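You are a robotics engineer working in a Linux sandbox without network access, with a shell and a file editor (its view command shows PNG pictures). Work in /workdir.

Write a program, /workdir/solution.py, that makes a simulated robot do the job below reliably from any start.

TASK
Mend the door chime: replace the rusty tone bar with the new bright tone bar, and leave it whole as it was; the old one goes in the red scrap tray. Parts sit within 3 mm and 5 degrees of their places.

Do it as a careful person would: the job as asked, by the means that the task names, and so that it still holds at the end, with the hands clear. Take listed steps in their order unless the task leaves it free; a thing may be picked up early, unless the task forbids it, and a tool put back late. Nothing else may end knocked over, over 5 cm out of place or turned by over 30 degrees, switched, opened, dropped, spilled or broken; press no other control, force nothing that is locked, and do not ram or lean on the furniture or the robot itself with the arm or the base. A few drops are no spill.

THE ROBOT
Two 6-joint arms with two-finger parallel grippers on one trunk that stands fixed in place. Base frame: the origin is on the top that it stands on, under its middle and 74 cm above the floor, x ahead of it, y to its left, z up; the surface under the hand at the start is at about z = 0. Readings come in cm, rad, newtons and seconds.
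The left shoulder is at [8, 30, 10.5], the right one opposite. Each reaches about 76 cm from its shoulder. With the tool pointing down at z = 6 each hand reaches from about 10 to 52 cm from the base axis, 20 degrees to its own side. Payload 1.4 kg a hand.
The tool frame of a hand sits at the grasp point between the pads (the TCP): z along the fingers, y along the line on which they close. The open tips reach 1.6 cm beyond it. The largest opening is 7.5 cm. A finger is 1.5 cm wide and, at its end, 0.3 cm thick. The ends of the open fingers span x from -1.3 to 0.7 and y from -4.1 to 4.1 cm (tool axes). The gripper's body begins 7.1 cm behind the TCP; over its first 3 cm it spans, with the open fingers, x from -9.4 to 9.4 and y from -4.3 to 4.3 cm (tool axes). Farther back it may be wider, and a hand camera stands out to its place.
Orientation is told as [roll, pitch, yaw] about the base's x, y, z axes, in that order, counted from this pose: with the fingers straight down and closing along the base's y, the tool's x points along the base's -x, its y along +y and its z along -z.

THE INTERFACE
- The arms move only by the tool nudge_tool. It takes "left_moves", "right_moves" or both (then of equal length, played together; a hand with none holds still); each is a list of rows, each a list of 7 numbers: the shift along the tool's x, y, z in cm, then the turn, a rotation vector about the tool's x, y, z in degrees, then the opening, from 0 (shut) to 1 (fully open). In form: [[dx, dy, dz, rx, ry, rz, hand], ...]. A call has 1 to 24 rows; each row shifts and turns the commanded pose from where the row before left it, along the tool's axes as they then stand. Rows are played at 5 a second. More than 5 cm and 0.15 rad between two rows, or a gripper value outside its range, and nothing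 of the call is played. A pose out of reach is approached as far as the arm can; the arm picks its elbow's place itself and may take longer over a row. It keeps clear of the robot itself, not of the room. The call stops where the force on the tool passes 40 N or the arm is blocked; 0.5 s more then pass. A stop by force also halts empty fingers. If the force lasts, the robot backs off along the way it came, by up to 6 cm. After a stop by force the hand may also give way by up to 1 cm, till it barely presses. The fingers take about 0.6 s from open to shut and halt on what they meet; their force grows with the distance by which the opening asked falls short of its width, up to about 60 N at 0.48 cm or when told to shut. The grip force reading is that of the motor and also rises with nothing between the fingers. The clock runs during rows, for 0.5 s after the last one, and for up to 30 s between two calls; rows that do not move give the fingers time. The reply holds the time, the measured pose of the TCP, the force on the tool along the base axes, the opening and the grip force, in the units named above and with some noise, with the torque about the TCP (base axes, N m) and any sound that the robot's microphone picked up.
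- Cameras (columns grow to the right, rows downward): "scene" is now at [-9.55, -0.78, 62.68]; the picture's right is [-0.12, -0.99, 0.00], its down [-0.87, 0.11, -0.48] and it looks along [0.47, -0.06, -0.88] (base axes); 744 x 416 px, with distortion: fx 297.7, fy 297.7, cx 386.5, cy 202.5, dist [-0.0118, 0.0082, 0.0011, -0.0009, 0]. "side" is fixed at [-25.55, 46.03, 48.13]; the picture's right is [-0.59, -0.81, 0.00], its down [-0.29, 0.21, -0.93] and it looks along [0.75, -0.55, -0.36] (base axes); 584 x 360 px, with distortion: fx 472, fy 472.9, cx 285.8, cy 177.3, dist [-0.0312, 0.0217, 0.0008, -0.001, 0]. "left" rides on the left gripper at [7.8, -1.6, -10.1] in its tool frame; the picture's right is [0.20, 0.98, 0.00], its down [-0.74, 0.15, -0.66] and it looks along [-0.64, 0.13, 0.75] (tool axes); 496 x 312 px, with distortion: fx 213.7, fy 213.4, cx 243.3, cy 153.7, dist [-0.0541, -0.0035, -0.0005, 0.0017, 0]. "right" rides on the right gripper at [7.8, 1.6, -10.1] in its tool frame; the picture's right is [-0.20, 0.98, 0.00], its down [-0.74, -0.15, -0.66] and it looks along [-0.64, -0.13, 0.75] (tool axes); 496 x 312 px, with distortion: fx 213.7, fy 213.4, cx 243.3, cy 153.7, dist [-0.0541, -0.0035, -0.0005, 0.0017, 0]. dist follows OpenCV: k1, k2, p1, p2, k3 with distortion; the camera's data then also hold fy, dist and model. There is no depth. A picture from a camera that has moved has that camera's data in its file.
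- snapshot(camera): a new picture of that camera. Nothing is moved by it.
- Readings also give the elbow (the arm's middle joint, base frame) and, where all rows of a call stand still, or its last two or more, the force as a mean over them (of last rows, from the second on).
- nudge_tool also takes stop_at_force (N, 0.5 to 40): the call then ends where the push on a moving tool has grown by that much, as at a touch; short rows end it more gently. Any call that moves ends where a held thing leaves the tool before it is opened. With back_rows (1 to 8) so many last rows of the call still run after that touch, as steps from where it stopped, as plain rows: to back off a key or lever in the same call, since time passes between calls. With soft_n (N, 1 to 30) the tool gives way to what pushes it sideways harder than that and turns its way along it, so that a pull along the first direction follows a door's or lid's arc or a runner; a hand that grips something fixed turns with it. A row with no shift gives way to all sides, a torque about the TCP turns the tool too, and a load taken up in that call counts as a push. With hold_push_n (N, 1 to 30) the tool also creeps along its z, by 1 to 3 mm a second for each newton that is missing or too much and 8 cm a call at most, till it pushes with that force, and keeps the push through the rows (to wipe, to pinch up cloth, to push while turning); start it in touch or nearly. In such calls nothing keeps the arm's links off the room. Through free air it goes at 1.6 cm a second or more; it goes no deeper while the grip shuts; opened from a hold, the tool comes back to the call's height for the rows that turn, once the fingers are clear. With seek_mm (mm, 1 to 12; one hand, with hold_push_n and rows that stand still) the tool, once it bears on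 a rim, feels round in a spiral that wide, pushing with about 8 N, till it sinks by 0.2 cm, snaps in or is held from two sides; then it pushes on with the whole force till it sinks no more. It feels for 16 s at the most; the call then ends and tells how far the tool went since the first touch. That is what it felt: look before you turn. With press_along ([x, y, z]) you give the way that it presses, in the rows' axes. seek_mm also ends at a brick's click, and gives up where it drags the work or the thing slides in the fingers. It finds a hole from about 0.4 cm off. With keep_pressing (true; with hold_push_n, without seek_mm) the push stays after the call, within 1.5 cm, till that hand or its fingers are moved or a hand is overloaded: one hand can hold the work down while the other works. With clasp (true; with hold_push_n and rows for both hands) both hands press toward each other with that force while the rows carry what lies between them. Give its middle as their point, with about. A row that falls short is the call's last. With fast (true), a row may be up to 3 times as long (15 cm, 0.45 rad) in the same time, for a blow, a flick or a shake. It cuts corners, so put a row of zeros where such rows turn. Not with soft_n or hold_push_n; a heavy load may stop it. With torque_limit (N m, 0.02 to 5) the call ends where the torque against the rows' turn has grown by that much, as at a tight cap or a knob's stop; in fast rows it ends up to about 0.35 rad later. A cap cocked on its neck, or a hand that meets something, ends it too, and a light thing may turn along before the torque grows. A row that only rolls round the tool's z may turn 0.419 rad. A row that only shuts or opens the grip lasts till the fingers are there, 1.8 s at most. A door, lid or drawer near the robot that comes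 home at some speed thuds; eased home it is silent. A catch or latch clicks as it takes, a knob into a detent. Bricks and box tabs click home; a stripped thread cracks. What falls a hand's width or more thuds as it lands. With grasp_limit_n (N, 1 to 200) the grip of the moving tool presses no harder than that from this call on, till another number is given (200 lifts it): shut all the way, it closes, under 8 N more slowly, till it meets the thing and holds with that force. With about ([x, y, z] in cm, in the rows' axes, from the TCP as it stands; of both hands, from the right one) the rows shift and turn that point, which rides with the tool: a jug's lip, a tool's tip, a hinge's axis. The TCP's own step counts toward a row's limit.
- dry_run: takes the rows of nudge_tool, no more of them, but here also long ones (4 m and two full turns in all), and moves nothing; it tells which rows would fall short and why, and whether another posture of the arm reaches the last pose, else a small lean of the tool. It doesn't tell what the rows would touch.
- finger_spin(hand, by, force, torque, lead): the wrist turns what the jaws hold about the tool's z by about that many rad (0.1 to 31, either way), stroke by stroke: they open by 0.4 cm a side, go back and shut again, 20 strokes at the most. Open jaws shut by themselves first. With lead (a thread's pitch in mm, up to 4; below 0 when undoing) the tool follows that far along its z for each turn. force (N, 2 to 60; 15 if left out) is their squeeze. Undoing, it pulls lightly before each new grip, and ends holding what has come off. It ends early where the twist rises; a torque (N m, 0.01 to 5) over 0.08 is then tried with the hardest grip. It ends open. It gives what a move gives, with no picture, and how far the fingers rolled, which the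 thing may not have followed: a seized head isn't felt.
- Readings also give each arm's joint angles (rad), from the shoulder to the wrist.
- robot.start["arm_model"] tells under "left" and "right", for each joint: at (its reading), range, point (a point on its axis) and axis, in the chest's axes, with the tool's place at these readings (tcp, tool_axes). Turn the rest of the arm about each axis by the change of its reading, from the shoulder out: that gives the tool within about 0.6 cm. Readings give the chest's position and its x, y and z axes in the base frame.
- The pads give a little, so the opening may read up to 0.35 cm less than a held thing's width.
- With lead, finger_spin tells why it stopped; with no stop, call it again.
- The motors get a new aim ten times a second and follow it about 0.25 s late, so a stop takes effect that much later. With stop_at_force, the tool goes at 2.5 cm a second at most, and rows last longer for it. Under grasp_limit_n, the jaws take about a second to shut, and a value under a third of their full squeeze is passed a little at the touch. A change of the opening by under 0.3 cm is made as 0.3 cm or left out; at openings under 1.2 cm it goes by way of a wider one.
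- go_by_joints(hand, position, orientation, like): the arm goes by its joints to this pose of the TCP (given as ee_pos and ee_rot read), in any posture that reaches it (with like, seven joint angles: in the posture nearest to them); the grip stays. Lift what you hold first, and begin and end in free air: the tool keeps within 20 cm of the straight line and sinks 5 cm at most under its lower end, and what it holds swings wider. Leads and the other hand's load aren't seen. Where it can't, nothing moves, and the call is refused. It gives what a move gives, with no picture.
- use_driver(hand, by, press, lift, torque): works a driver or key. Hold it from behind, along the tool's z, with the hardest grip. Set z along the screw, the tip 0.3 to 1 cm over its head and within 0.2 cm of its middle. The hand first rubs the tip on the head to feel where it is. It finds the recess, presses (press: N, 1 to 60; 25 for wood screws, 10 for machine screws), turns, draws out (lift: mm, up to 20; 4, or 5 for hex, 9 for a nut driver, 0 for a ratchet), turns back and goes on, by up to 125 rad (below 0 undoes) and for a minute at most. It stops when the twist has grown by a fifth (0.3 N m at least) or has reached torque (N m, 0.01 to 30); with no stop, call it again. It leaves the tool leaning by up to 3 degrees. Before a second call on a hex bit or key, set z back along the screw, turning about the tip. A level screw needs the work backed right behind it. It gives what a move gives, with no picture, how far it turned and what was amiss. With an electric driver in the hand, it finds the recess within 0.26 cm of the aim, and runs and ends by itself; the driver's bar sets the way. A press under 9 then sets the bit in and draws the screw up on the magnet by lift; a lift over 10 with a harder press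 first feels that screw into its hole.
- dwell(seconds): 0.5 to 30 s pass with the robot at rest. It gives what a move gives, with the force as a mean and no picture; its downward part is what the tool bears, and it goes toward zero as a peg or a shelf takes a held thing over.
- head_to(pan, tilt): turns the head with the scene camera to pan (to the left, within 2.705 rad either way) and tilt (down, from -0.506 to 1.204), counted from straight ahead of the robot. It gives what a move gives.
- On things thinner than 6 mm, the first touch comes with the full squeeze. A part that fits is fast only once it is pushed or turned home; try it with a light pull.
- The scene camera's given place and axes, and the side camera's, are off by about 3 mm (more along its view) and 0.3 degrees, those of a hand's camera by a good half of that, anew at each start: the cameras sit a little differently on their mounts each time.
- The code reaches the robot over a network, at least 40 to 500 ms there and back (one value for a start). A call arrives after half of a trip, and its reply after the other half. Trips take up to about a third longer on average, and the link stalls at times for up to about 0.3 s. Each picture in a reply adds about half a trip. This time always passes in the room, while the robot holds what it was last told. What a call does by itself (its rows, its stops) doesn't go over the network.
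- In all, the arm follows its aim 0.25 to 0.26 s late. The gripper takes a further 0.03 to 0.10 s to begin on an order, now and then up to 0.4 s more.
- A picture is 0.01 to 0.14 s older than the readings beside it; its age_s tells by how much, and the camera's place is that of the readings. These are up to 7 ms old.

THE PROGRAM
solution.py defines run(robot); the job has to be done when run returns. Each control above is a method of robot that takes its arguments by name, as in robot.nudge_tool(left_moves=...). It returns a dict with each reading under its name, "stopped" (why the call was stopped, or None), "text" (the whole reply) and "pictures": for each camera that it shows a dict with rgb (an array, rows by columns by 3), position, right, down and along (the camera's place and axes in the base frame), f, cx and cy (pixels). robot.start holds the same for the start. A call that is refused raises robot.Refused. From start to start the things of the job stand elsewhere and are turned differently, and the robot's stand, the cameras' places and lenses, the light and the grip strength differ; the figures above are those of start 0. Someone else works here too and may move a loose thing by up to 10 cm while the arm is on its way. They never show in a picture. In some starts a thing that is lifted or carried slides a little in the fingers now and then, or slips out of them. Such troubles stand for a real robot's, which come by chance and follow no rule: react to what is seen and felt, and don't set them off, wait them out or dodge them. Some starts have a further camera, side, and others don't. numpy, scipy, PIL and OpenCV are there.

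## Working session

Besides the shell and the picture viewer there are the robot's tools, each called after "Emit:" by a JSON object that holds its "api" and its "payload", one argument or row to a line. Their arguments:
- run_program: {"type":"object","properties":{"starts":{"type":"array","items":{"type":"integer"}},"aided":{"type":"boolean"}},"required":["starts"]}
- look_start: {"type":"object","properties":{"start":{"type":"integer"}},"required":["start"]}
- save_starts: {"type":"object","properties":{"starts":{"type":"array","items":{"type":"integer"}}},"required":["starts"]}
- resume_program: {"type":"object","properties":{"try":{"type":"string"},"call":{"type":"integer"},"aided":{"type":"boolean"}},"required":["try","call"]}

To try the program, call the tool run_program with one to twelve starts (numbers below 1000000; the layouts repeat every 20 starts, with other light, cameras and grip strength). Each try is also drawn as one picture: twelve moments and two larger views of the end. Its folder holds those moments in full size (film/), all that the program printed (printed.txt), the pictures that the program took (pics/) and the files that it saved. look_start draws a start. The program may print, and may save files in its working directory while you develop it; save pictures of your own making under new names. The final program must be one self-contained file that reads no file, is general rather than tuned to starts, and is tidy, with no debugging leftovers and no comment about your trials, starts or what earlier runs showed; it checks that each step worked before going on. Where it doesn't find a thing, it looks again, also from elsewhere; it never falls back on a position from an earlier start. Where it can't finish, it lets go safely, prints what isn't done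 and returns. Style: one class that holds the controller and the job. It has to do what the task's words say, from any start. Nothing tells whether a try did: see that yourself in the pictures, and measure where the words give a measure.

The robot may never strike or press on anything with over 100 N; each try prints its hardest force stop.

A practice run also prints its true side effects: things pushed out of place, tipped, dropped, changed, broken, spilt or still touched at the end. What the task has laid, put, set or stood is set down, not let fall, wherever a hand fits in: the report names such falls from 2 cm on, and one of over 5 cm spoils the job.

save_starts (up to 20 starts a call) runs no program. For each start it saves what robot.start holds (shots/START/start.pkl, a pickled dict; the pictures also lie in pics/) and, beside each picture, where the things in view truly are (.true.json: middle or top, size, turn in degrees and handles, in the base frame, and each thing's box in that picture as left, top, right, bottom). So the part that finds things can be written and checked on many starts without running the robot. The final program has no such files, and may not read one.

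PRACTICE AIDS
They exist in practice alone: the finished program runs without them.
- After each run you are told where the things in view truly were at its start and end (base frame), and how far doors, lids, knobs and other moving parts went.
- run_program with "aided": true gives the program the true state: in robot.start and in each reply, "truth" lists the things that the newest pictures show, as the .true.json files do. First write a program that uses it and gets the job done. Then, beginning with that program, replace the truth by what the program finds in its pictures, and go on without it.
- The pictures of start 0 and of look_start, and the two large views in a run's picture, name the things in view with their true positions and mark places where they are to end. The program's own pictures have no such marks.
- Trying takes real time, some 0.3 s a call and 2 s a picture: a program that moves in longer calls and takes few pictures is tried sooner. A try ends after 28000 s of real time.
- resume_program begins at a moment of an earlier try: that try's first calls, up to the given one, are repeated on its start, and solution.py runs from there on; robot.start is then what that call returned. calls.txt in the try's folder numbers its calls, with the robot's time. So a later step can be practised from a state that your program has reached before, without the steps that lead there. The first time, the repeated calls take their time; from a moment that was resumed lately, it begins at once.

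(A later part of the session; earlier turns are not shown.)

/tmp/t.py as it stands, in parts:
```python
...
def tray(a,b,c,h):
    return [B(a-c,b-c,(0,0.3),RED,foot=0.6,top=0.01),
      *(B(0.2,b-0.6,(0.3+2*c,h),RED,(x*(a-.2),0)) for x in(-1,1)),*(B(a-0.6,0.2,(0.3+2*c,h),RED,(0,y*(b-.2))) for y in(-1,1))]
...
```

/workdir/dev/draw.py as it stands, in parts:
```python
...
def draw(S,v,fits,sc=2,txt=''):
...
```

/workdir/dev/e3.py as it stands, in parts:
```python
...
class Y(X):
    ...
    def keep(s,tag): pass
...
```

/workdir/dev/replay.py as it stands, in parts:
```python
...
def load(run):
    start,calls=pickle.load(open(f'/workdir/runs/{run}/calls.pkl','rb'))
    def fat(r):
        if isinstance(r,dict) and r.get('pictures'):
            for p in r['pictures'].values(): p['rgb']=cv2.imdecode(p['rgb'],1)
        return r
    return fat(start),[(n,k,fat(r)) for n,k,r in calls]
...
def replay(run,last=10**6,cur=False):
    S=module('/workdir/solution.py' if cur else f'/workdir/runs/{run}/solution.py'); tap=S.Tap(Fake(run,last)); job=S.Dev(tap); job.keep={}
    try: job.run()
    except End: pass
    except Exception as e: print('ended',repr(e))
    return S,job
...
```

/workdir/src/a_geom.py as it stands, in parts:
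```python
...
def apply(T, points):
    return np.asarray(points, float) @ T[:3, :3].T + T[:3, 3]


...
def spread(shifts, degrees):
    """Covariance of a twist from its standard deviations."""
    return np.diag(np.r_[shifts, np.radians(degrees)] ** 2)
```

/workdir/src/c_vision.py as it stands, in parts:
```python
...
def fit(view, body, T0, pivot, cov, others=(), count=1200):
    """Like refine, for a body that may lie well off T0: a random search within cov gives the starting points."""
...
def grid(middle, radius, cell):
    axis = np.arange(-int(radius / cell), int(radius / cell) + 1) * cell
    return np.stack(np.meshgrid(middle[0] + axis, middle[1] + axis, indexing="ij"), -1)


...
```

```bash
cd /workdir; awk '$1>=104 && $1<=166' runs/029_start21/log.txt | grep " look " | cut -c1-175; ls runs | grep _start21; for r in runs/02[12]_start*; do echo $r; grep -B2 -A0 "see scrap tray" $r/log.txt | tail -3 | cut -c1-150; done 2>/dev/null | head -60
```

```text
104 134.2 look right sc 0.96 sup 154 x [0.05 0.07 0.01][-0.0 0.0 -0.1] g [0.8 0.8 0.8]
106 139.2 look right sc 0.99 sup 127 x [-0.08 0.07 0.04][-0.1 -0.0 -0.0] g [0.8 0.8 0.8]
108 141.4 look right sc 0.98 sup 127 x [-0.08 0.02 0.03][-0.1 0.0 -0.0] g [0.7 0.7 0.7]
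119 152.0 look right sc 1.00 sup 142 x [0.03 -0.06 -0.01][-0.0 -0.0 0.1] g [0.7 0.7 0.7]
122 161.4 look right sc 0.00 sup 0 x [0.00 0.00 0.00][0.0 0.0 0.0] g [0.6 0.8 0.8]
143 190.3 look left sc 1.00 sup 9 x [0.03 -0.04 0.01][-0.0 0.1 0.0] g [1.2 1.3 1.2]
147 203.5 look right sc 0.00 sup 0 x [0.00 0.00 0.00][0.0 0.0 0.0] g [0.7 1.0 0.8]
149 205.7 look right sc 0.00 sup 0 x [0.00 0.00 0.00][0.0 0.0 0.0] g [0.6 0.9 0.8]
158 214.5 look right sc 0.00 sup 0 x [0.00 0.00 0.00][0.0 0.0 0.0] g [0.7 1.1 0.8]
160 218.1 look right sc 0.06 sup 1 x [0.00 -0.00 0.00][0.0 0.0 0.0] g [0.7 0.8 0.9]
165 226.7 look right sc 0.97 sup 144 x [0.04 0.03 0.01][0.0 0.0 -0.1] g [0.9 0.9 0.9]
021_start21
024_start21
025_start21
026_start21
027_start21
028_start21
029_start21
runs/021_start21
110 126.7 look right sc 0.60 sup 9 x [-0.13 0.04 -0.14][0.1 -0.2 -0.1] g [0.7 0.8 0.7]
110 126.7 see rusty bar sc 0.77 sup 35 at [-2.07 25.55 5.65][-0.1 -0.6 1.3] x [0.01 -0.01 0.10][-0.1 0.1 -0.2]
110 126.7 see scrap tray sc 0.92 sup 58 at [-1.99 25.07 1.46][-0.1 3.7 0.2] x [0.41 -0.53 0.09][-1.7 -0.7 -1.0]
runs/021_start23
124 182.0 look right sc 0.96 sup 12 x [-0.14 0.01 -0.12][0.1 -0.2 -0.1] g [0.9 1.0 1.0]
124 182.0 see rusty bar sc 0.80 sup 36 at [-2.29 25.42 5.44][-0.3 -0.1 1.1] x [0.02 -0.01 0.08][-0.1 -0.0 0.3]
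124 182.0 see scrap tray sc 0.90 sup 56 at [-1.88 24.89 1.47][0.1 4.0 -0.0] x [0.62 -0.67 -0.08][-0.9 -0.8 -0.6]
runs/021_start27
123 157.8 look right sc 0.97 sup 14 x [-0.08 0.09 -0.11][0.1 -0.2 -0.1] g [1.1 1.1 1.1]
123 157.8 see rusty bar sc 0.79 sup 37 at [-1.76 25.81 5.24][-0.1 0.2 0.9] x [0.02 -0.05 -0.00][-0.2 -0.0 -0.0]
123 157.8 see scrap tray sc 0.89 sup 51 at [-2.05 26.13 1.35][0.1 2.4 0.1] x [-0.14 0.14 0.21][-0.2 -0.3 -0.4]
runs/021_start31
117 166.9 look right sc 0.97 sup 15 x [-0.07 0.18 -0.10][0.0 -0.1 -0.1] g [1.0 0.9 1.0]
117 166.9 see rusty bar sc 0.52 sup 25 at [-1.97 25.66 4.84][1.3 0.2 0.5] x [-0.01 -0.08 0.16][1.1 -0.0 0.3]
117 166.9 see scrap tray sc 0.93 sup 52 at [-2.13 26.21 1.29][-0.2 1.5 0.1] x [-0.30 0.24 0.50][0.2 -0.3 0.0]
runs/021_start34
119 156.9 look left sc 0.80 sup 12 x [0.04 -0.12 0.04][0.1 0.1 -0.0] g [1.0 1.0 1.0]
119 156.9 see rusty bar sc 0.56 sup 27 at [-1.59 26.20 4.95][1.0 0.8 -0.4] x [0.01 0.09 0.16][0.6 0.1 0.0]
119 156.9 see scrap tray sc 0.95 sup 54 at [-2.23 26.87 0.94][0.8 1.0 -0.1] x [-0.75 0.60 0.20][0.9 -0.5 0.2]
runs/021_start40
129 213.0 look right sc 1.00 sup 12 x [-0.13 0.03 -0.07][0.1 -0.2 -0.1] g [0.8 0.9 0.9]
129 213.0 see rusty bar sc 0.73 sup 34 at [-2.13 25.31 5.62][-0.5 0.4 -0.2] x [0.02 0.02 0.04][0.1 0.1 -0.2]
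129 213.0 see scrap tray sc 0.90 sup 60 at [-2.07 24.73 1.53][0.1 3.9 -0.1] x [0.21 -0.93 -0.18][-0.5 -1.1 -0.3]
runs/021_start48
129 162.8 look left sc 0.66 sup 10 x [0.03 -0.19 0.07][0.1 0.1 -0.0] g [1.1 1.2 1.3]
129 162.8 see rusty bar sc 0.93 sup 41 at [-3.32 25.54 6.23][0.2 0.6 0.1] x [0.01 0.10 0.09][0.3 0.1 -0.0]
129 162.8 see scrap tray sc 0.94 sup 47 at [-2.88 24.84 1.91][1.0 1.0 -0.3] x [0.22 -0.38 -0.35][0.8 0.3 -0.6]
runs/021_start52
107 161.2 look right sc 1.00 sup 11 x [-0.09 0.02 -0.03][0.0 -0.1 -0.1] g [0.7 0.8 0.8]
107 161.2 see rusty bar sc 0.62 sup 28 at [-2.14 25.40 6.07][-0.1 -0.1 0.6] x [0.02 0.06 0.05][0.2 0.0 -0.4]
107 161.2 see scrap tray sc 0.86 sup 66 at [-2.07 24.89 1.30][0.1 2.6 0.1] x [0.24 -0.72 -0.47][-1.4 -0.9 -1.0]
runs/022_start20
113 138.3 look right sc 0.92 sup 12 x [-0.17 -0.00 -0.13][0.1 -0.2 -0.1] g [0.8 1.0 1.0]
113 138.3 see rusty bar sc 0.79 sup 36 at [-2.83 25.27 5.87][-0.3 0.3 0.9] x [0.02 0.03 0.03][-0.4 0.1 0.1]
113 138.3 see scrap tray sc 0.93 sup 51 at [-2.08 25.94 1.59][0.2 2.8 -0.0] x [0.81 0.59 -0.02][-1.3 0.1 -0.8]
runs/022_start26
108 139.0 look right sc 0.96 sup 13 x [-0.10 0.09 -0.10][0.0 -0.2 -0.1] g [1.0 1.2 1.2]
108 139.0 see rusty bar sc 0.85 sup 40 at [-2.46 25.25 5.59][-0.2 0.2 0.4] x [0.02 -0.04 0.01][-0.2 0.0 -0.2]
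108 139.0 see scrap tray sc 0.91 sup 50 at [-2.09 26.20 1.24][-0.1 -0.6 0.1] x [0.49 0.73 -0.11][-1.1 0.0 -0.6]
runs/022_start28
120 153.6 look left sc 0.67 sup 5 x [0.00 0.00 -0.00][0.0 0.0 0.0] g [1.2 1.4 1.5]
120 153.6 see rusty bar sc 0.82 sup 36 at [-1.81 25.59 5.13][-0.8 0.1 -0.3] x [0.03 0.12 0.03][-0.7 -0.0 -0.3]
120 153.6 see scrap tray sc 0.98 sup 53 at [-1.86 26.22 0.83][1.1 -1.0 -0.4] x [-0.04 0.36 -0.03][-0.1 0.3 -0.2]
```

```bash
cd /workdir; cat src/c_vision.py
```

```text
# -------------------------------------------------------------------------------------------------- vision

def make_view(picture):
    """A picture with its lens data; `camera` is the camera's pose, `free` masks out the robot's own hand."""
    axes = np.array([picture["right"], picture["down"], picture["along"]], float).T
    return Record(rgb=np.asarray(picture["rgb"], np.float32), free=np.ones(picture["rgb"].shape[:2], bool),
                  camera=pose(picture["position"], Rotation.from_matrix(axes).as_matrix()), gain=np.ones(3),
                  focal=np.array([picture["f"], picture.get("fy", picture["f"])]),
                  centre=np.array([picture["cx"], picture["cy"]]),
                  dist=np.array(picture.get("dist", np.zeros(5)), float))


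def project(view, points):
    """Pixels of points given in the camera's frame."""
    z = np.maximum(points[..., 2], 0.5)
    x, y = np.clip(points[..., 0] / z, -1.7, 1.7), np.clip(points[..., 1] / z, -1.2, 1.2)
    k1, k2, p1, p2, k3 = view.dist
    r = x * x + y * y
    radial = 1 + r * (k1 + r * (k2 + r * k3))
    bent = [x * radial + 2 * p1 * x * y + p2 * (r + 2 * x * x), y * radial + p1 * (r + 2 * y * y) + 2 * p2 * x * y]
    return np.stack(bent, -1) * view.focal + view.centre


def rays(view, pixels):
    """Lines of sight, in the camera's frame and scaled to depth 1."""
    K = np.array([[view.focal[0], 0, view.centre[0]], [0, view.focal[1], view.centre[1]], [0, 0, 1]])
    flat = cv2.undistortPoints(np.asarray(pixels, float).reshape(-1, 1, 2), K, view.dist)[:, 0]
    return np.c_[flat, np.ones(len(flat))]


def sample(image, pixels):
    """Values of an image at a two-dimensional array of pixels."""
    pixels = pixels.astype(np.float32)
    return cv2.remap(image, pixels[..., 0], pixels[..., 1], cv2.INTER_LINEAR, borderMode=cv2.BORDER_REPLICATE)


def in_sight(view, pixels, border=3):
    height, width = view.free.shape
    u, v = np.rint(pixels[..., 0]).astype(int), np.rint(pixels[..., 1]).astype(int)
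    inside = (u >= border) & (u < width - border) & (v >= border) & (v < height - border)
    return inside & view.free[np.clip(v, 0, height - 1), np.clip(u, 0, width - 1)]


def mask_hand(view, mount, width):
    """Marks the pixels that the camera's own gripper covers."""
    covered = np.zeros(view.free.shape, np.uint8)
    for hull in [PALM_HULL, *fingers(width)]:
        pixels = np.rint(project(view, apply(inv(mount), hull))).astype(np.int32)
        cv2.fillConvexPoly(covered, cv2.convexHull(pixels), 1)
    view.free = cv2.dilate(covered, np.ones((5, 5), np.uint8)) == 0


def cast(scene, sights):
    """Depth and colour of what each line of sight meets; scene holds (body, pose in the camera's frame)."""
    depth, colour = np.full(len(sights), np.inf), np.full((len(sights), 3), np.nan)
    for body, T in scene:
        eye, ray = inv(T)[:3, 3], sights @ T[:3, :3] + 1e-12
        for solid in body:
            a, b = (solid.low - eye) / ray, (solid.high - eye) / ray
            enter, leave = np.minimum(a, b), np.maximum(a, b)
            if solid.radius:
                off = (eye - (solid.low + solid.high) / 2)[:2]
                square, half = (ray[:, :2] ** 2).sum(1), ray[:, :2] @ off
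                gap = half ** 2 - square * (off @ off - solid.radius ** 2)
                root = np.sqrt(np.maximum(gap, 0))
                enter[:, :2] = np.where(gap > 0, (-half - root) / square, np.inf)[:, None]
                leave[:, :2] = ((root - half) / square)[:, None]
            t = enter.max(1)
            hit = (t > 0) & (t < leave.min(1)) & (t < depth)
            depth[hit] = t[hit]
            colour[hit] = solid.colour * np.where(enter[hit, 2] < t[hit], 0.8, 1.0)[:, None]
    return depth, colour


def segment(a, b, gap, weight):
    """Rows of (point, direction, weight) along a straight edge."""
    a, b = np.array(a, float), np.array(b, float)
    length = norm(b - a)
    count = int(np.clip(round(length / gap), 3, 40))
    share = (np.arange(count)[:, None] + 0.5) / count
    return np.c_[a + share * (b - a), np.tile(np.r_[(b - a) / length, weight], (count, 1))]


def outline(solid, eye, gap):
    """Rows of (point, direction, weight, shiny) along a solid's outline as seen from eye."""
    (x0, y0, z0), (x1, y1, z1) = solid.low, solid.high
    painted = z1 - z0 < 0.05
    rows = []
    if solid.radius:
        middle = (solid.low + solid.high)[:2] / 2
        to_eye = eye[:2] - middle
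        for angle in np.linspace(0, 2 * np.pi, 28, endpoint=False):
            out = np.array([np.cos(angle), np.sin(angle)])
            near = to_eye @ out > solid.radius
            upper = to_eye @ out > -0.5 if painted else near != (eye[2] > z1)
            lower = not painted and near != (eye[2] < z0)
            rows.append([[*(middle + solid.radius * out), z, -out[1], out[0], 0, weight]
                         for z, weight in ((z1, solid.top * upper), (z0, solid.foot * lower))])
        if not painted and norm(to_eye) > 1.2 * solid.radius:
            for side in (-1, 1):
                angle = np.arctan2(to_eye[1], to_eye[0]) + side * np.arccos(solid.radius / norm(to_eye))
                x, y = middle + solid.radius * np.array([np.cos(angle), np.sin(angle)])
                rows.append(segment((x, y, z0), (x, y, z1), gap / 3, solid.top))
    else:
        ring = [(x0, y0), (x1, y0), (x1, y1), (x0, y1), (x0, y0)]
        for i, near in enumerate([eye[1] < y0, eye[0] > x1, eye[1] > y1, eye[0] < x0]):
            z, weight = (z0, solid.foot) if near and not painted and not solid.shiny else (z1, solid.top)
            rows.append(segment((*ring[i], z), (*ring[i + 1], z), gap, weight))
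    rows = np.vstack(rows)
    return np.c_[rows, np.full(len(rows), solid.shiny)]


def edge_pixels(view, T, points, directions):
    """Pixels of edge points, and the unit vectors along and across the edge there."""
    pixels = project(view, apply(T, points))
    along = project(view, apply(T, points + 0.01 * directions)) - pixels
    along /= norm(along, axis=1)[:, None] + 1e-12
    return pixels, along, along[:, ::-1] * [1, -1]


def visible_edges(view, body, T, others, gap_px=7):
    """The edge points of a body that should show, each with the way the colour should change across it."""
    gap = gap_px * max(norm(T[:3, 3]), 12) / view.focal[0]
    rows = np.vstack([outline(solid, inv(T)[:3, 3], gap) for solid in body if solid.top])
    pixels, _, across = edge_pixels(view, T, rows[:, :3], rows[:, 3:6])
    depth = apply(T, rows[:, :3])[:, 2]
    keep = in_sight(view, pixels) & (depth > 2) & (rows[:, 6] > 0)
    rows, pixels, across, depth = rows[keep], pixels[keep], across[keep], depth[keep]
    change = np.zeros((len(rows), 3))
    if len(rows):
        sights = rays(view, np.vstack([pixels, pixels + 0.6 * across, pixels - 0.6 * across]))
        met, colour = cast([(body, T), *others], sights)
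        _, one_side, other_side = np.split(colour, 3)
        change, grey = one_side - other_side, one_side + other_side
        hue = change - grey * ((change * grey).sum(1) / (grey * grey).sum(1))[:, None]
        change = np.where((norm(hue, axis=1) > np.maximum(0.65 * norm(change, axis=1), 35))[:, None], hue, change)
        change = np.where(rows[:, 7:], 50, change) * (met[:len(rows)] > depth - 0.15)[:, None]
    keep = norm(change, axis=1) > 35
    return Record(points=rows[keep, :3], directions=rows[keep, 3:6], weights=rows[keep, 6], shiny=rows[keep, 7] > 0,
                  change=change[keep] / norm(change[keep], axis=1)[:, None])


def contrast(edges, change):
    """How strongly colour changes, given for each edge point along the last axis but one, speak for that edge."""
    return np.where(edges.shiny, 0.8 * norm(change, axis=-1), (change * edges.change).sum(-1))


def edge_offsets(view, edges, T, reach):
    """For each edge point: how many pixels across it the picture's edge lies, and how clear that is (0 to 1)."""
    pixels, along, across = edge_pixels(view, T, edges.points, edges.directions)
    steps = np.arange(-reach - 2.5, reach + 2.6, 0.5)
    lines = pixels[:, None] + steps[None, :, None] * across[:, None]
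    colours = sum(sample(view.rgb, lines + shift * along[:, None]) for shift in (-1.2, 0, 1.2)) / 3
    taps = np.arange(-4, 5) * 0.5
    kernel = taps * np.exp(-taps ** 2)
    change = cv2.filter2D(colours, -1, (kernel / (kernel @ taps))[None].astype(np.float32))[:, 4:-4]
    slope = contrast(edges, change.transpose(1, 0, 2)).T
    steps, middle = steps[5:-5], slope[:, 1:-1]
    peak = (middle > slope[:, :-2]) & (middle >= slope[:, 2:])
    merit = peak * np.sqrt(np.maximum(middle, 0)) * np.exp(-0.5 * (steps / (1.2 * reach)) ** 2)
    best, row = merit.argmax(1), np.arange(len(merit))
    a, b, c = slope[row, best], slope[row, best + 1], slope[row, best + 2]
    found = (merit.max(1) > 0) & (b > 3.5)
    offsets = found * (steps[best] + 0.25 * (a - c) / np.minimum(a - 2 * b + c, -1e-6))
    found &= in_sight(view, pixels + offsets[:, None] * across)
    return pixels, across, offsets, found * np.clip(b / 15, 0, 1)


def refine(view, edges_at, T0, pivot, cov, x=None, reaches=(6, 4, 2.5, 1.5, 1.5)):
    """Fits the pose T0 (camera's frame) to the picture's edges by a twist x about pivot, with prior covariance cov."""
    x = np.zeros(6) if x is None else x.copy()
    rest, prior = inv(pivot) @ T0, inv(cov)
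    for turn, reach in enumerate(reaches):
        T = pivot @ twist(x) @ rest
        if turn in (0, 2):
            edges = edges_at(T)
        if len(edges.points) < 6:
            return Record(T=T0, x=np.zeros(6), cov=cov, score=0.0, ends=0.0, support=0.0)
        pixels, across, offsets, clear = edge_offsets(view, edges, T, reach)
        moved = [project(view, apply(pivot @ twist(x + 1e-4 * unit) @ rest, edges.points)) for unit in np.eye(6)]
        J = ((np.array(moved) - pixels) * across).sum(2).T / 1e-4
        step = np.zeros(6)
        for scale in np.array([0.7, 0.45, 0.3, 0.3]) * reach:
            weights = clear * edges.weights / (1 + ((offsets - J @ step) / scale) ** 2) ** 2 / 0.6 ** 2
            information = J.T @ (J * weights[:, None]) + prior
            step = np.linalg.solve(information, J.T @ (weights * offsets) - prior @ x)
        x += step
    matched = (clear > 0) & (abs(offsets - J @ step) < 1)
    support, crosswise = edges.weights @ matched, edges.weights * edges.directions[:, 0] ** 2
    return Record(T=pivot @ twist(x) @ rest, x=x, cov=inv(information), score=support / edges.weights.sum(),
                  ends=crosswise @ matched / (crosswise.sum() + 0.5), support=support, edges=edges, matched=matched)


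def fit(view, body, T0, pivot, cov, others=(), count=1200):
    """Like refine, for a body that may lie well off T0: a random search within cov gives the starting points."""
    def edges_at(T, gap_px=7):
        return visible_edges(view, body, T, others, gap_px)

    starts = [np.zeros(6)]
    edges = edges_at(T0, 12)
    if len(edges.points) >= 6:
        root, random = np.linalg.cholesky(cov), np.random.default_rng(0)
        points = apply(inv(pivot) @ T0, edges.points)
        across = edge_pixels(view, T0, edges.points, edges.directions)[2]
        draws = random.normal(size=(count, 6))
        for blur, scatter, survivors in ((4, 0.3, 60), (2.5, 0.12, 30), (1.5, 0, 0)):
            image, x = cv2.GaussianBlur(view.rgb, (0, 0), 0.8 * blur), draws @ root.T
            turns = Rotation.from_rotvec(x[:, 3:]).as_matrix()
            pixels = project(view, apply(pivot, points @ turns.transpose(0, 2, 1) + x[:, None, :3]))
            change = sample(image, pixels + blur * across) - sample(image, pixels - blur * across)
            merit = (np.tanh(contrast(edges, change) / 40) * in_sight(view, pixels)) @ edges.weights
            draws = draws[np.argsort(0.004 * (draws ** 2).sum(1) - merit / edges.weights.sum())]
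            if survivors:
                draws = np.repeat(draws[:survivors], count // survivors, 0) + scatter * random.normal(size=(count, 6))
        starts += list(draws[:30:10] @ root.T)
    fits = [refine(view, edges_at, T0, pivot, cov, x) for x in starts]
    return max(fits, key=lambda one: one.score * min(1, one.support / 15) - 0.004 * one.x @ inv(cov) @ one.x)


def finger_edges(width):
    """The outline of both fingers, for finding how a hand camera sits on its mount."""
    rows = np.vstack([segment(*((ends + [0, width / 2, 0]) * [1, side, 1])[::side], 0.25, 1.0)
                      for side in (-1, 1) for ends in FINGER_EDGES])
    return Record(points=rows[:, :3], directions=rows[:, 3:6], weights=4 * rows[:, 6], shiny=False,
                  change=np.full((len(rows), 3), 3 ** -0.5))


def colour_gain(view, scene):
    """How much brighter each colour channel is than in the models."""
    height, width = view.free.shape
    pixels = np.stack(np.meshgrid(np.arange(6, width, 12), np.arange(6, height, 12)), -1)[view.free[6::12, 6::12]]
    depth, expected = cast(scene, rays(view, pixels))
    known = np.isfinite(depth) & (expected[:, 0] >= expected[:, 2] - 10)
    if known.sum() < 20:
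        return np.ones(3)
    return np.median((view.rgb[pixels[known, 1], pixels[known, 0]] + 5) / (expected[known] + 5), axis=0)


def likeness(colours, model, tint_spread=0.2):
    """From 0 to 1, how well colours fit a model's colour, which may lie in shadow."""
    off = np.log(colours + 12) - np.log(np.asarray(model) + 12.0)
    shade = off.mean(-1)
    tint = ((off - shade[..., None]) ** 2).sum(-1)
    return np.nan_to_num(np.exp(-tint / (2 * tint_spread ** 2) - (shade + 0.1) ** 2 / (2 * 0.4 ** 2)))


def colour_share(view, colour, points, scene):
    """For each point, from 0 to 1: how much the picture shows that colour there rather than the scene's."""
    points = apply(inv(view.camera), points)
    pixels = project(view, points)
    colours = sample(cv2.GaussianBlur(view.rgb, (0, 0), 0.7), pixels) / view.gain
    behind = cast([(body, inv(view.camera) @ T) for body, T in scene], points.reshape(-1, 3))[1]
    alike = likeness(colours, colour)
    alike /= alike + likeness(colours, behind.reshape(colours.shape)) + 0.15
    return np.where(in_sight(view, pixels) & (points[..., 2] > 2), alike, np.nan)


def open_end(view, T):
    """Above 0 if the picture speaks for a keeper at T having its hole where the model has it, below 0 if against."""
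    T = inv(view.camera) @ T
    facing = T[:3, 2] @ T[:3, 3] / norm(T[:3, 3])
    angles = np.linspace(0, 2 * np.pi, 12, endpoint=False)
    circle = np.c_[np.cos(angles), np.sin(angles), np.zeros(12)]
    pixels = project(view, apply(T, np.array([0.14 * circle, 0.55 * circle]) + (facing < 0) * 2 * KEEPER_MIDDLE))
    if abs(facing) < 0.5 or not in_sight(view, pixels).all():
        return 0.0
    middle, rim = sample(cv2.GaussianBlur(view.rgb, (0, 0), 0.7), pixels).mean(2) + 3
    return facing * (0.72 - middle.min() / np.median(rim))


def grid(middle, radius, cell):
    axis = np.arange(-int(radius / cell), int(radius / cell) + 1) * cell
    return np.stack(np.meshgrid(middle[0] + axis, middle[1] + axis, indexing="ij"), -1)


def peaks(score, places, apart, count=4):
    """Indices of the highest scores that lie that far apart."""
    found = []
    while len(found) < count and score.max() > 0.15:
        found.append(np.unravel_index(score.argmax(), score.shape))
        score = score * (norm(places - places[found[-1]], axis=-1) > apart)
    return found


def sweep(view, plan, scene, middle, radius):
    """Likely poses, best first, of a thing with that box's colour and outline resting on the scene near middle."""
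    half = (plan.high - plan.low)[:2] / 2
    cell, rim = np.clip(half[0] / 5, 0.2, 0.5), max(0.7, 0.25 * half[0])
    reach = norm(half) + 1.4 * rim + cell
    places, kernel_places = grid(middle, radius + reach, cell), grid((0, 0), reach, cell)
    level = top_level(scene, places)
    alike = np.nan_to_num(colour_share(view, plan.colour, np.dstack([places, level + plan.high[2]]), scene), nan=0.25)
    yaws, scores = np.radians(np.arange(-90, 90, 5)), []
    for yaw in yaws:
        beyond = (abs(kernel_places @ flat_pose(yaw=yaw)[:2, :2]) - half).max(-1)
        inner, ring = beyond < 0, (beyond > 0.4 * rim) & (beyond < 1.4 * rim)
        kernel = inner / inner.sum() - ring / ring.sum()
        scores.append(cv2.filter2D(alike.astype(np.float32), -1, kernel.astype(np.float32)))
    score, best_yaw = np.max(scores, 0) * (norm(places - middle[:2], axis=-1) < radius), np.argmax(scores, 0)
    return [flat_pose((*places[at], level[at]), yaws[best_yaw[at]])
            for at in peaks(score, places, max(1.5 * half[0], 0.5 * half[1]))]


def slate_lit(view):
    """A copy of a view with its greenish parts brightened: in shadow, rubber differs from slate by tint alone."""
    red, green, _ = cv2.split(cv2.GaussianBlur(view.rgb, (0, 0), 1.2) / view.gain.astype(np.float32))
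    return Record(**{**vars(view), "rgb": view.rgb + np.clip(1100 * (green - red) / (green + 12), 0, 130)[..., None]})


def dark_spots(view, board, scene, middle, radius):
    """Likely places, best first, of a keeper's middle: unexplained dark spots that stand out to nearly all sides."""
    places = grid(middle, radius, 0.25)
    points = np.dstack([places, top_level(scene, places) + KEEPER_MIDDLE[2]])
    seen = apply(inv(view.camera), points)
    sights = seen / norm(seen, axis=-1)[..., None]
    across = np.cross(sights, (0, 1, 0))
    across /= norm(across, axis=-1)[..., None]
    ways = [across * np.cos(angle) + np.cross(sights, across) * np.sin(angle) for angle in np.arange(12) * np.pi / 6]

    def ring(picture, size):
        image = cv2.GaussianBlur(picture.rgb, (0, 0), 0.9) / view.gain.astype(np.float32)
        return np.array([sample(image, project(view, seen + size * way)) for way in ways])

    change = np.log(ring(slate_lit(view), 1.35) + 12) - np.log(ring(slate_lit(view), 0.45).mean(0) + 12)
    shade = change.mean(-1)
    stands_out = np.percentile(np.maximum(shade, 0) + 2 * norm(change - shade[..., None], axis=-1), 20, axis=0)
    depth, expected = cast([(body, inv(view.camera) @ T) for body, T in scene], seen.reshape(-1, 3))
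    unexplained = ((depth > 1) & ~(expected.max(1) <= max(RUBBER))).reshape(shade.shape[1:])
    alike = likeness(ring(view, 0.45), RUBBER, 0.05 + 0.003 * norm(seen, axis=-1))
    score = np.tanh(3 * stands_out) * np.sqrt(alike.mean(0)) * unexplained
    score *= in_sight(view, project(view, seen)) & (seen[..., 2] > 2) & in_work_area(board, points)
    return [points[at] for at in peaks(score, places, 2.0, 6)]


# ---------------------------------------------------------------------------------------------- arm model

def forward(model, chest, joints):
    """The tool's pose at these joint readings, its Jacobian in the tool's axes, and each joint's share of sag."""
    T, points, axes = chest, [], []
    for at, point, axis, angle in zip(model["at"], model["point"], model["axis"], joints):
        points.append(apply(T, point))
        axes.append(T[:3, :3] @ axis)
        turn = Rotation.from_rotvec(np.array(axis) * (angle - at)).as_matrix()
        T = T @ pose(point - turn @ point, turn)
    T = T @ pose(model["tcp"], Rotation.from_matrix(np.array(model["tool_axes"]).T).as_matrix())
    swing = np.cross(axes, T[:3, 3] - np.array(points))
    return T, np.c_[swing @ T[:3, :3], axes @ T[:3, :3]].T, -swing[:, 2] / 30


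def inverse(model, chest, goal, joints, spare):
    """Joint readings, spare rad inside their ranges, that bring the tool nearest to goal, and by how far (cm, with
    turns counted in) they miss it. At the end of a range the tool leans rather than leave its place."""
    low, high = np.array(model["range"], float).T
    low, high = low + spare * (high > low), high - spare * (high > low)
    weights = np.array([1, 1, 1, 12, 12, 12.0])
    for _ in range(40):
        T, J, _ = forward(model, chest, joints)
        miss, J = untwist(inv(T) @ goal) * weights, J * weights[:, None] * (high > low)
        for _ in range(2):
            step = np.linalg.solve(J.T @ J + np.eye(len(joints)), J.T @ miss)
            J *= np.where(step > 0, joints < high, joints > low)
        before, joints = joints, np.clip(joints + step / max(1, abs(step).max() / 0.4), low, high)
        if abs(joints - before).max() < 2e-4:
            break
    return joints, norm(miss)


def error_map(model, chest, joints):
    """How joint offsets, sag, a shift of the base, one of the tool and loose play move the tool off its reading."""
    T, J, sag = forward(model, chest, joints)
    return np.c_[J, J * sag, np.r_[T[:3, :3].T, np.zeros((3, 3))], np.eye(6), np.eye(6)]


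STIFFNESS = np.array([8000, 8000, 8000, 8000, 1000, 1000, 1000.0])  # of the joints, in N cm per rad
MOST_YIELD = 0.18  # rad; a joint that lags more counts as blocked
PLAY = spread((0.06, 0.06, 0.05), (0.12, 0.12, 0.12))
ERROR_PRIOR = np.diag(np.r_[[0.03] * 7, [0.015] * 7, [0.7] * 3, [0.25] * 3, [0.004] * 3, np.sqrt(np.diag(PLAY))] ** 2)
```

```bash
cd /workdir; cat > /tmp/p.py <<'E'
import sys; sys.path.insert(0,'/workdir/dev')
from replay import *
np.set_printoptions(precision=2,suppress=True,linewidth=150)
for run,ns in (('029_start21',(157,158,159,160)),('021_start21',(109,110))):
    st,calls=load(run)
    for n in ns:
        name,k,r=calls[n-1]
        if name=='snapshot':
            p=r['pictures']['right']; print(n,'snap',p['position'],p['along'],p.get('age_s'))
        else: print(n,r['right_ee_pos'],r['right_ee_rot'],r['right_joint angles'])
E
python /tmp/p.py; SC=2 python dev/replay.py 021_start21 110 >/dev/null 2>&1; cp /tmp/a.png /tmp/b.png;  SC=2 python dev/replay.py 029_start21 160 >/dev/null 2>&1
```

```text
157 [22.42, 11.5, 1.52] [0.038, -0.262, 1.767] [1.182, 0.686, 0.0, 1.325, 0.932, 1.395, -0.572]
158 snap [23.15  1.34  9.23] [-0.06  0.82 -0.57] 0.026
159 [33.52, 11.1, 5.53] [0.072, -0.242, 1.588] [0.965, 1.042, 0.0, 0.522, 1.421, 1.372, -0.616]
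160 snap [32.88  1.25 13.54] [ 0.07  0.81 -0.58] 0.024
109 [33.8, 10.79, 6.45] [0.03, -0.274, 1.623] [0.962, 0.929, 0.0, 0.7, 1.312, 1.381, -0.646]
110 snap [33.    0.51 13.96] [ 0.07  0.83 -0.56] 0.037
```

View /tmp/b.png

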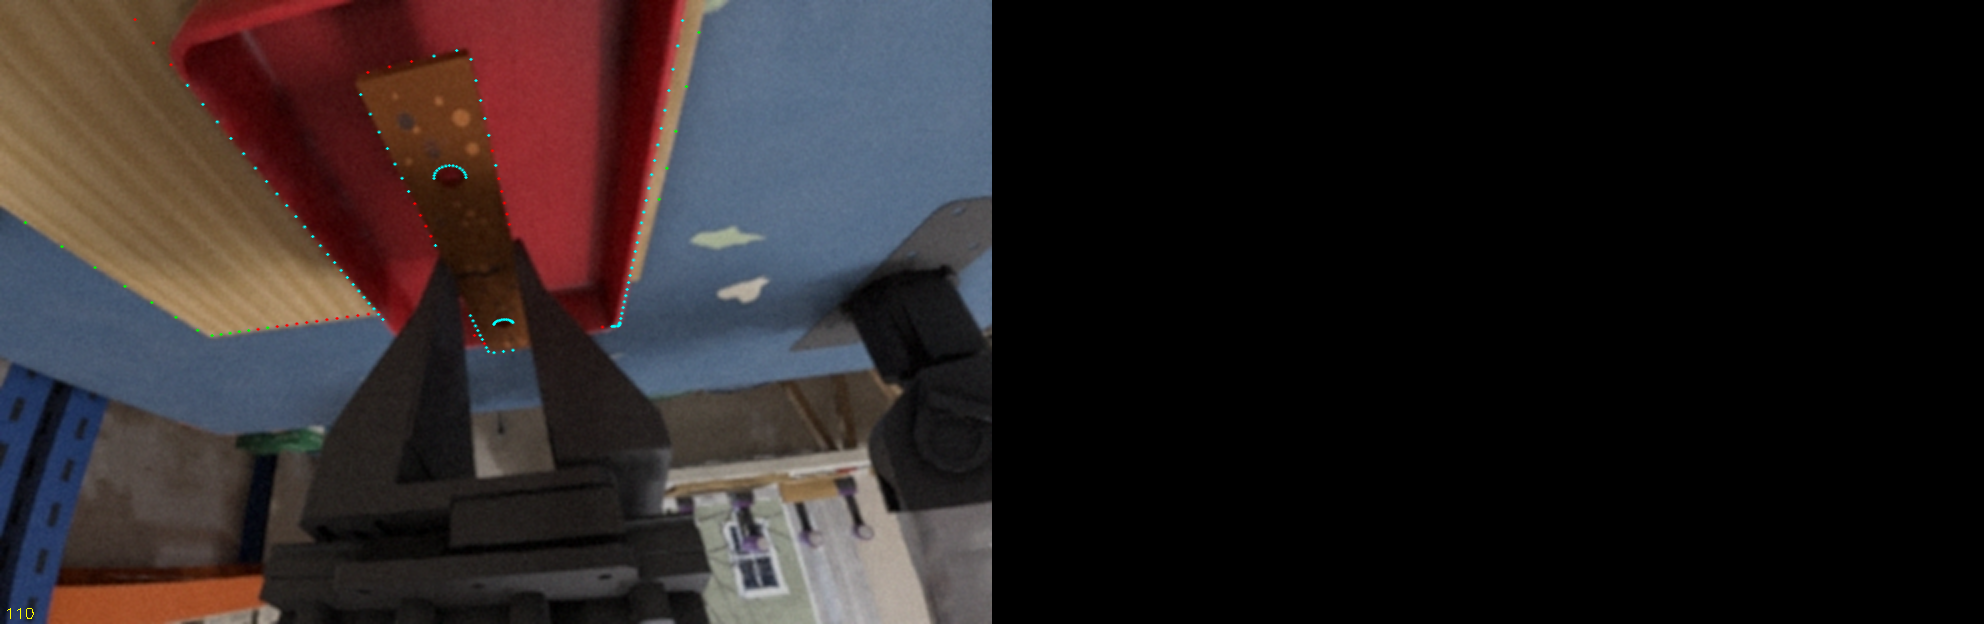

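```bash
cd /workdir; cat > /tmp/p.py <<'E'
import sys; sys.path.insert(0,'/workdir/dev')
from replay import *
np.set_printoptions(precision=2,suppress=True,linewidth=150)
S,job=replay('029_start21',160)
ims=[]
for n in (147,158,160):
    v,f=job.keep[n]
    body=S.BOARD+[]
    T0=S.inv(v.camera)@job.board
    arm=job.arms['right']
    print(n,[ (round(x.score,2),round(x.support)) for x in f if hasattr(x,'score')])
    g=S.fit(v,body,T0,S.inv(arm.mount),S.spread((1,1,1),(3,3,3)),[(S.TRAY,S.inv(v.camera)@job.tray.T)],count=6000)
    print(g.score,g.support,g.x[:3],np.degrees(g.x[3:]))
    ims.append(draw(S,v,[f[0]],1.5,str(n))); ims.append(draw(S,v,[g],1.5,str(n)))
grid(ims,2)
print(S.apply(S.inv(job.board),job.tray.T[:3,3]))
E
python /tmp/p.py | tail -8
```

```text
The right hand met something on its way.
147 [(np.float64(0.0), 0), (np.float64(0.99), 56)]
0.8333333333333334 2.5 [-0.06 -0.01 -0.06] [ 0.27 -0.07 -0.28]
158 [(0.0, 0), (np.float64(0.93), 45)]
0.0 0.0 [0. 0. 0.] [0. 0. 0.]
160 [(np.float64(0.06), 1), (np.float64(0.49), 23), (np.float64(0.3), 20), (np.float64(0.22), 14)]
1.0 13.5 [1.58 0.51 1.33] [-2.46  3.45  0.94]
[-2.21 25.94  1.2 ]
```

View /tmp/a.png

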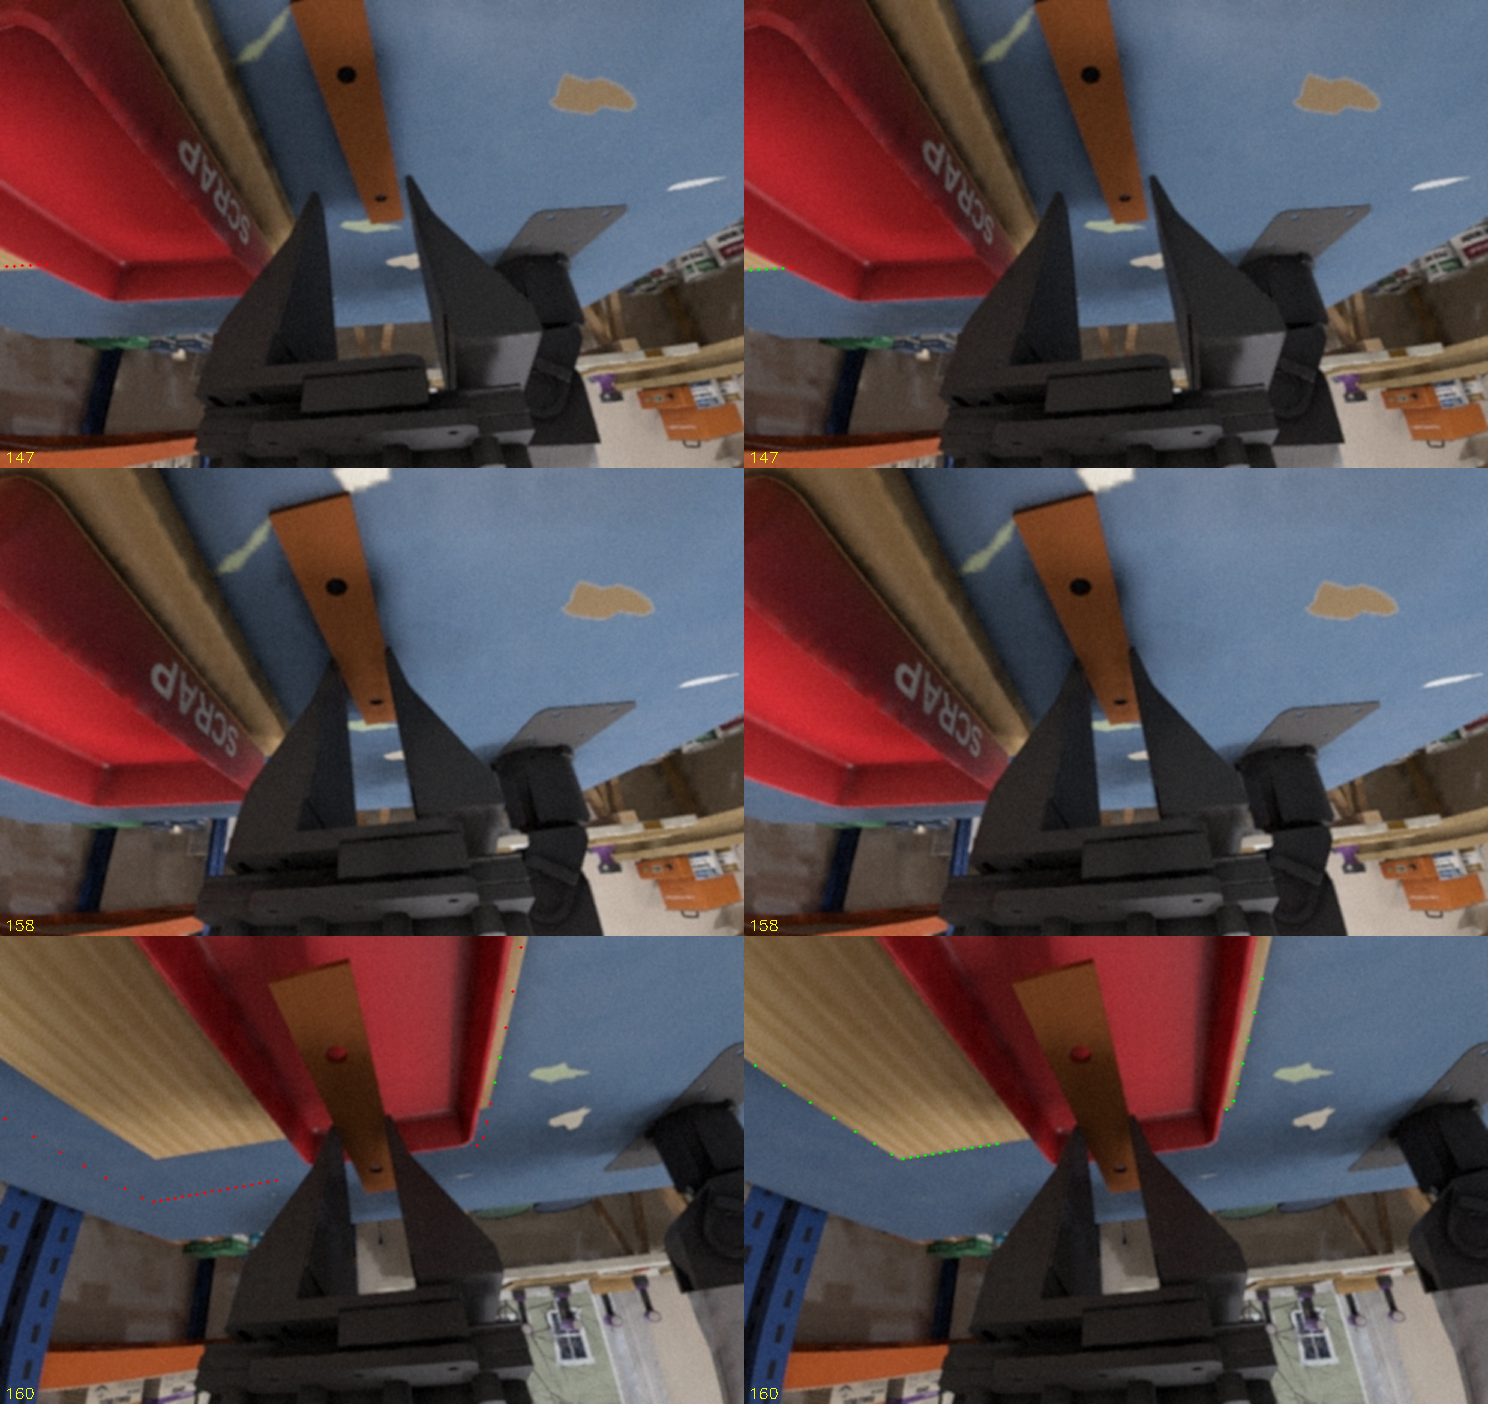

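```bash
cd /workdir; cat dev/t3.py; cat dev/t10.py; cat dev/build.sh; cat dev/edit.py
```

```text
import sys,pickle,json,time; sys.path.insert(0,'/workdir/dev')
from replay import *
S=module('/workdir/solution.py')
class R:
    class Refused(Exception): pass
for s in range(20):
    r=R(); r.start=pickle.load(open(f'/workdir/shots/{s}/start.pkl','rb'))
    tr={t['name']:t for t in json.load(open(f'/workdir/shots/{s}/pics/000_scene.true.json'))['things'] if 'centre' in t}
    t0=time.time(); j=S.ChimeRepair(r); j.prepare(); t1=time.time()
    out=[s,(j.chime[:2,3]-tr['chime cover']['centre'][:2]).round(2),None if j.tray.T is None else (j.tray.T[:3,3]-tr['red scrap tray']['centre']+[0,0,1.5]).round(2),round(t1-t0,1)]
    C=j.chime
    for th,tg in((j.cover,j.cover.parking),(j.keepers[0],j.keepers[0].parking),(j.keepers[1],j.keepers[1].parking),(j.rusty,C@S.pose((-2,26,1.5))),(j.bright,C@S.pose(j.bright.seat))):
        try:
            p=j.plan_grip(th,th.T,tg); out.append('%s%d/%d'%(p.hand[0],round(np.degrees(np.arccos(-p.grip[2,2]))),round(np.degrees(S.yaw_of(p.T)))))
        except RuntimeError as e: out.append('X')
        if th is j.cover: th.T=tg
        if th.small: th.T=tg
    print(*out,round(time.time()-t1,1),tr['chime cover']['centre'][:2])
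import sys,pickle,time; sys.path.insert(0,'/workdir/dev')
from replay import *
S=module('/workdir/solution.py')
class R:
    class Refused(Exception): pass
eul=lambda T: np.round(S.Rotation.from_matrix(T[:3,:3]@S.FINGERS_DOWN).as_euler('ZXY',degrees=True)*[1,1,-1])
for n in (0,2,8,12):
    r=R(); r.start=pickle.load(open(f'shots/{n}/start.pkl','rb')); j=S.ChimeRepair(r); j.prepare()
    for t in (j.cover,*j.keepers): t.T=t.parking; t.seated=False
    j.rusty.seated=False; j.rusty.T=j.tray.T@S.pose((0,0,.3))
    print(n,np.round(j.chime[:2,3],1))
    for y in (-4,-2.5,-1,0,1.5,3,4.5):
      for b in (j.bright,):
        b.T=j.chime@S.pose((-2.2,y,3.1))@S.twist([0,0,0,0,-np.radians(28),0]); t0=time.time()
        if y>0: j.rusty.T,b.T,b=b.T,b.parking,j.rusty
        try:
            p=j.plan_grip(b,b.T,j.chime@S.pose(b.seat)); T=p.T@p.grip
            print('  y',y,p.hand,S.apply(S.inv(j.chime)@T,S.FINGERTIP).round(2),eul(T),'clash %.2f'%j.clash(b,T),'%.1fs'%(time.time()-t0))
        except RuntimeError as e: print('  y',y,e)
        j.rusty.T=j.tray.T@S.pose((0,0,.3))
cd /workdir; cat src/a_geom.py src/b_model.py src/c_vision.py src/d_job.py dev/hook.py > solution.py; python3 -c "import ast;ast.parse(open('/workdir/solution.py').read())"
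def sub(path, pairs):
    s=open(path).read()
    for a,b in pairs:
        assert s.count(a)==1,(s.count(a),a)
        s=s.replace(a,b)
    open(path,'w').write(s)
def method(path,name,new):
    """replace a method (or add the new text after it if new starts with +)"""
    import re
    s=open(path).read()
    m=re.search(r'^    def %s\(.*?(?=^    def |^    # ----|^    @|^\ndef )'%name,s,re.S|re.M); assert m,name
    if new.startswith('+'): s=s[:m.end()]+new[1:].lstrip('\n')+'\n'+s[m.end():]
    else: s=s[:m.start()]+(new.lstrip('\n')+'\n' if new else '')+s[m.end():]
    open(path,'w').write(s)
```

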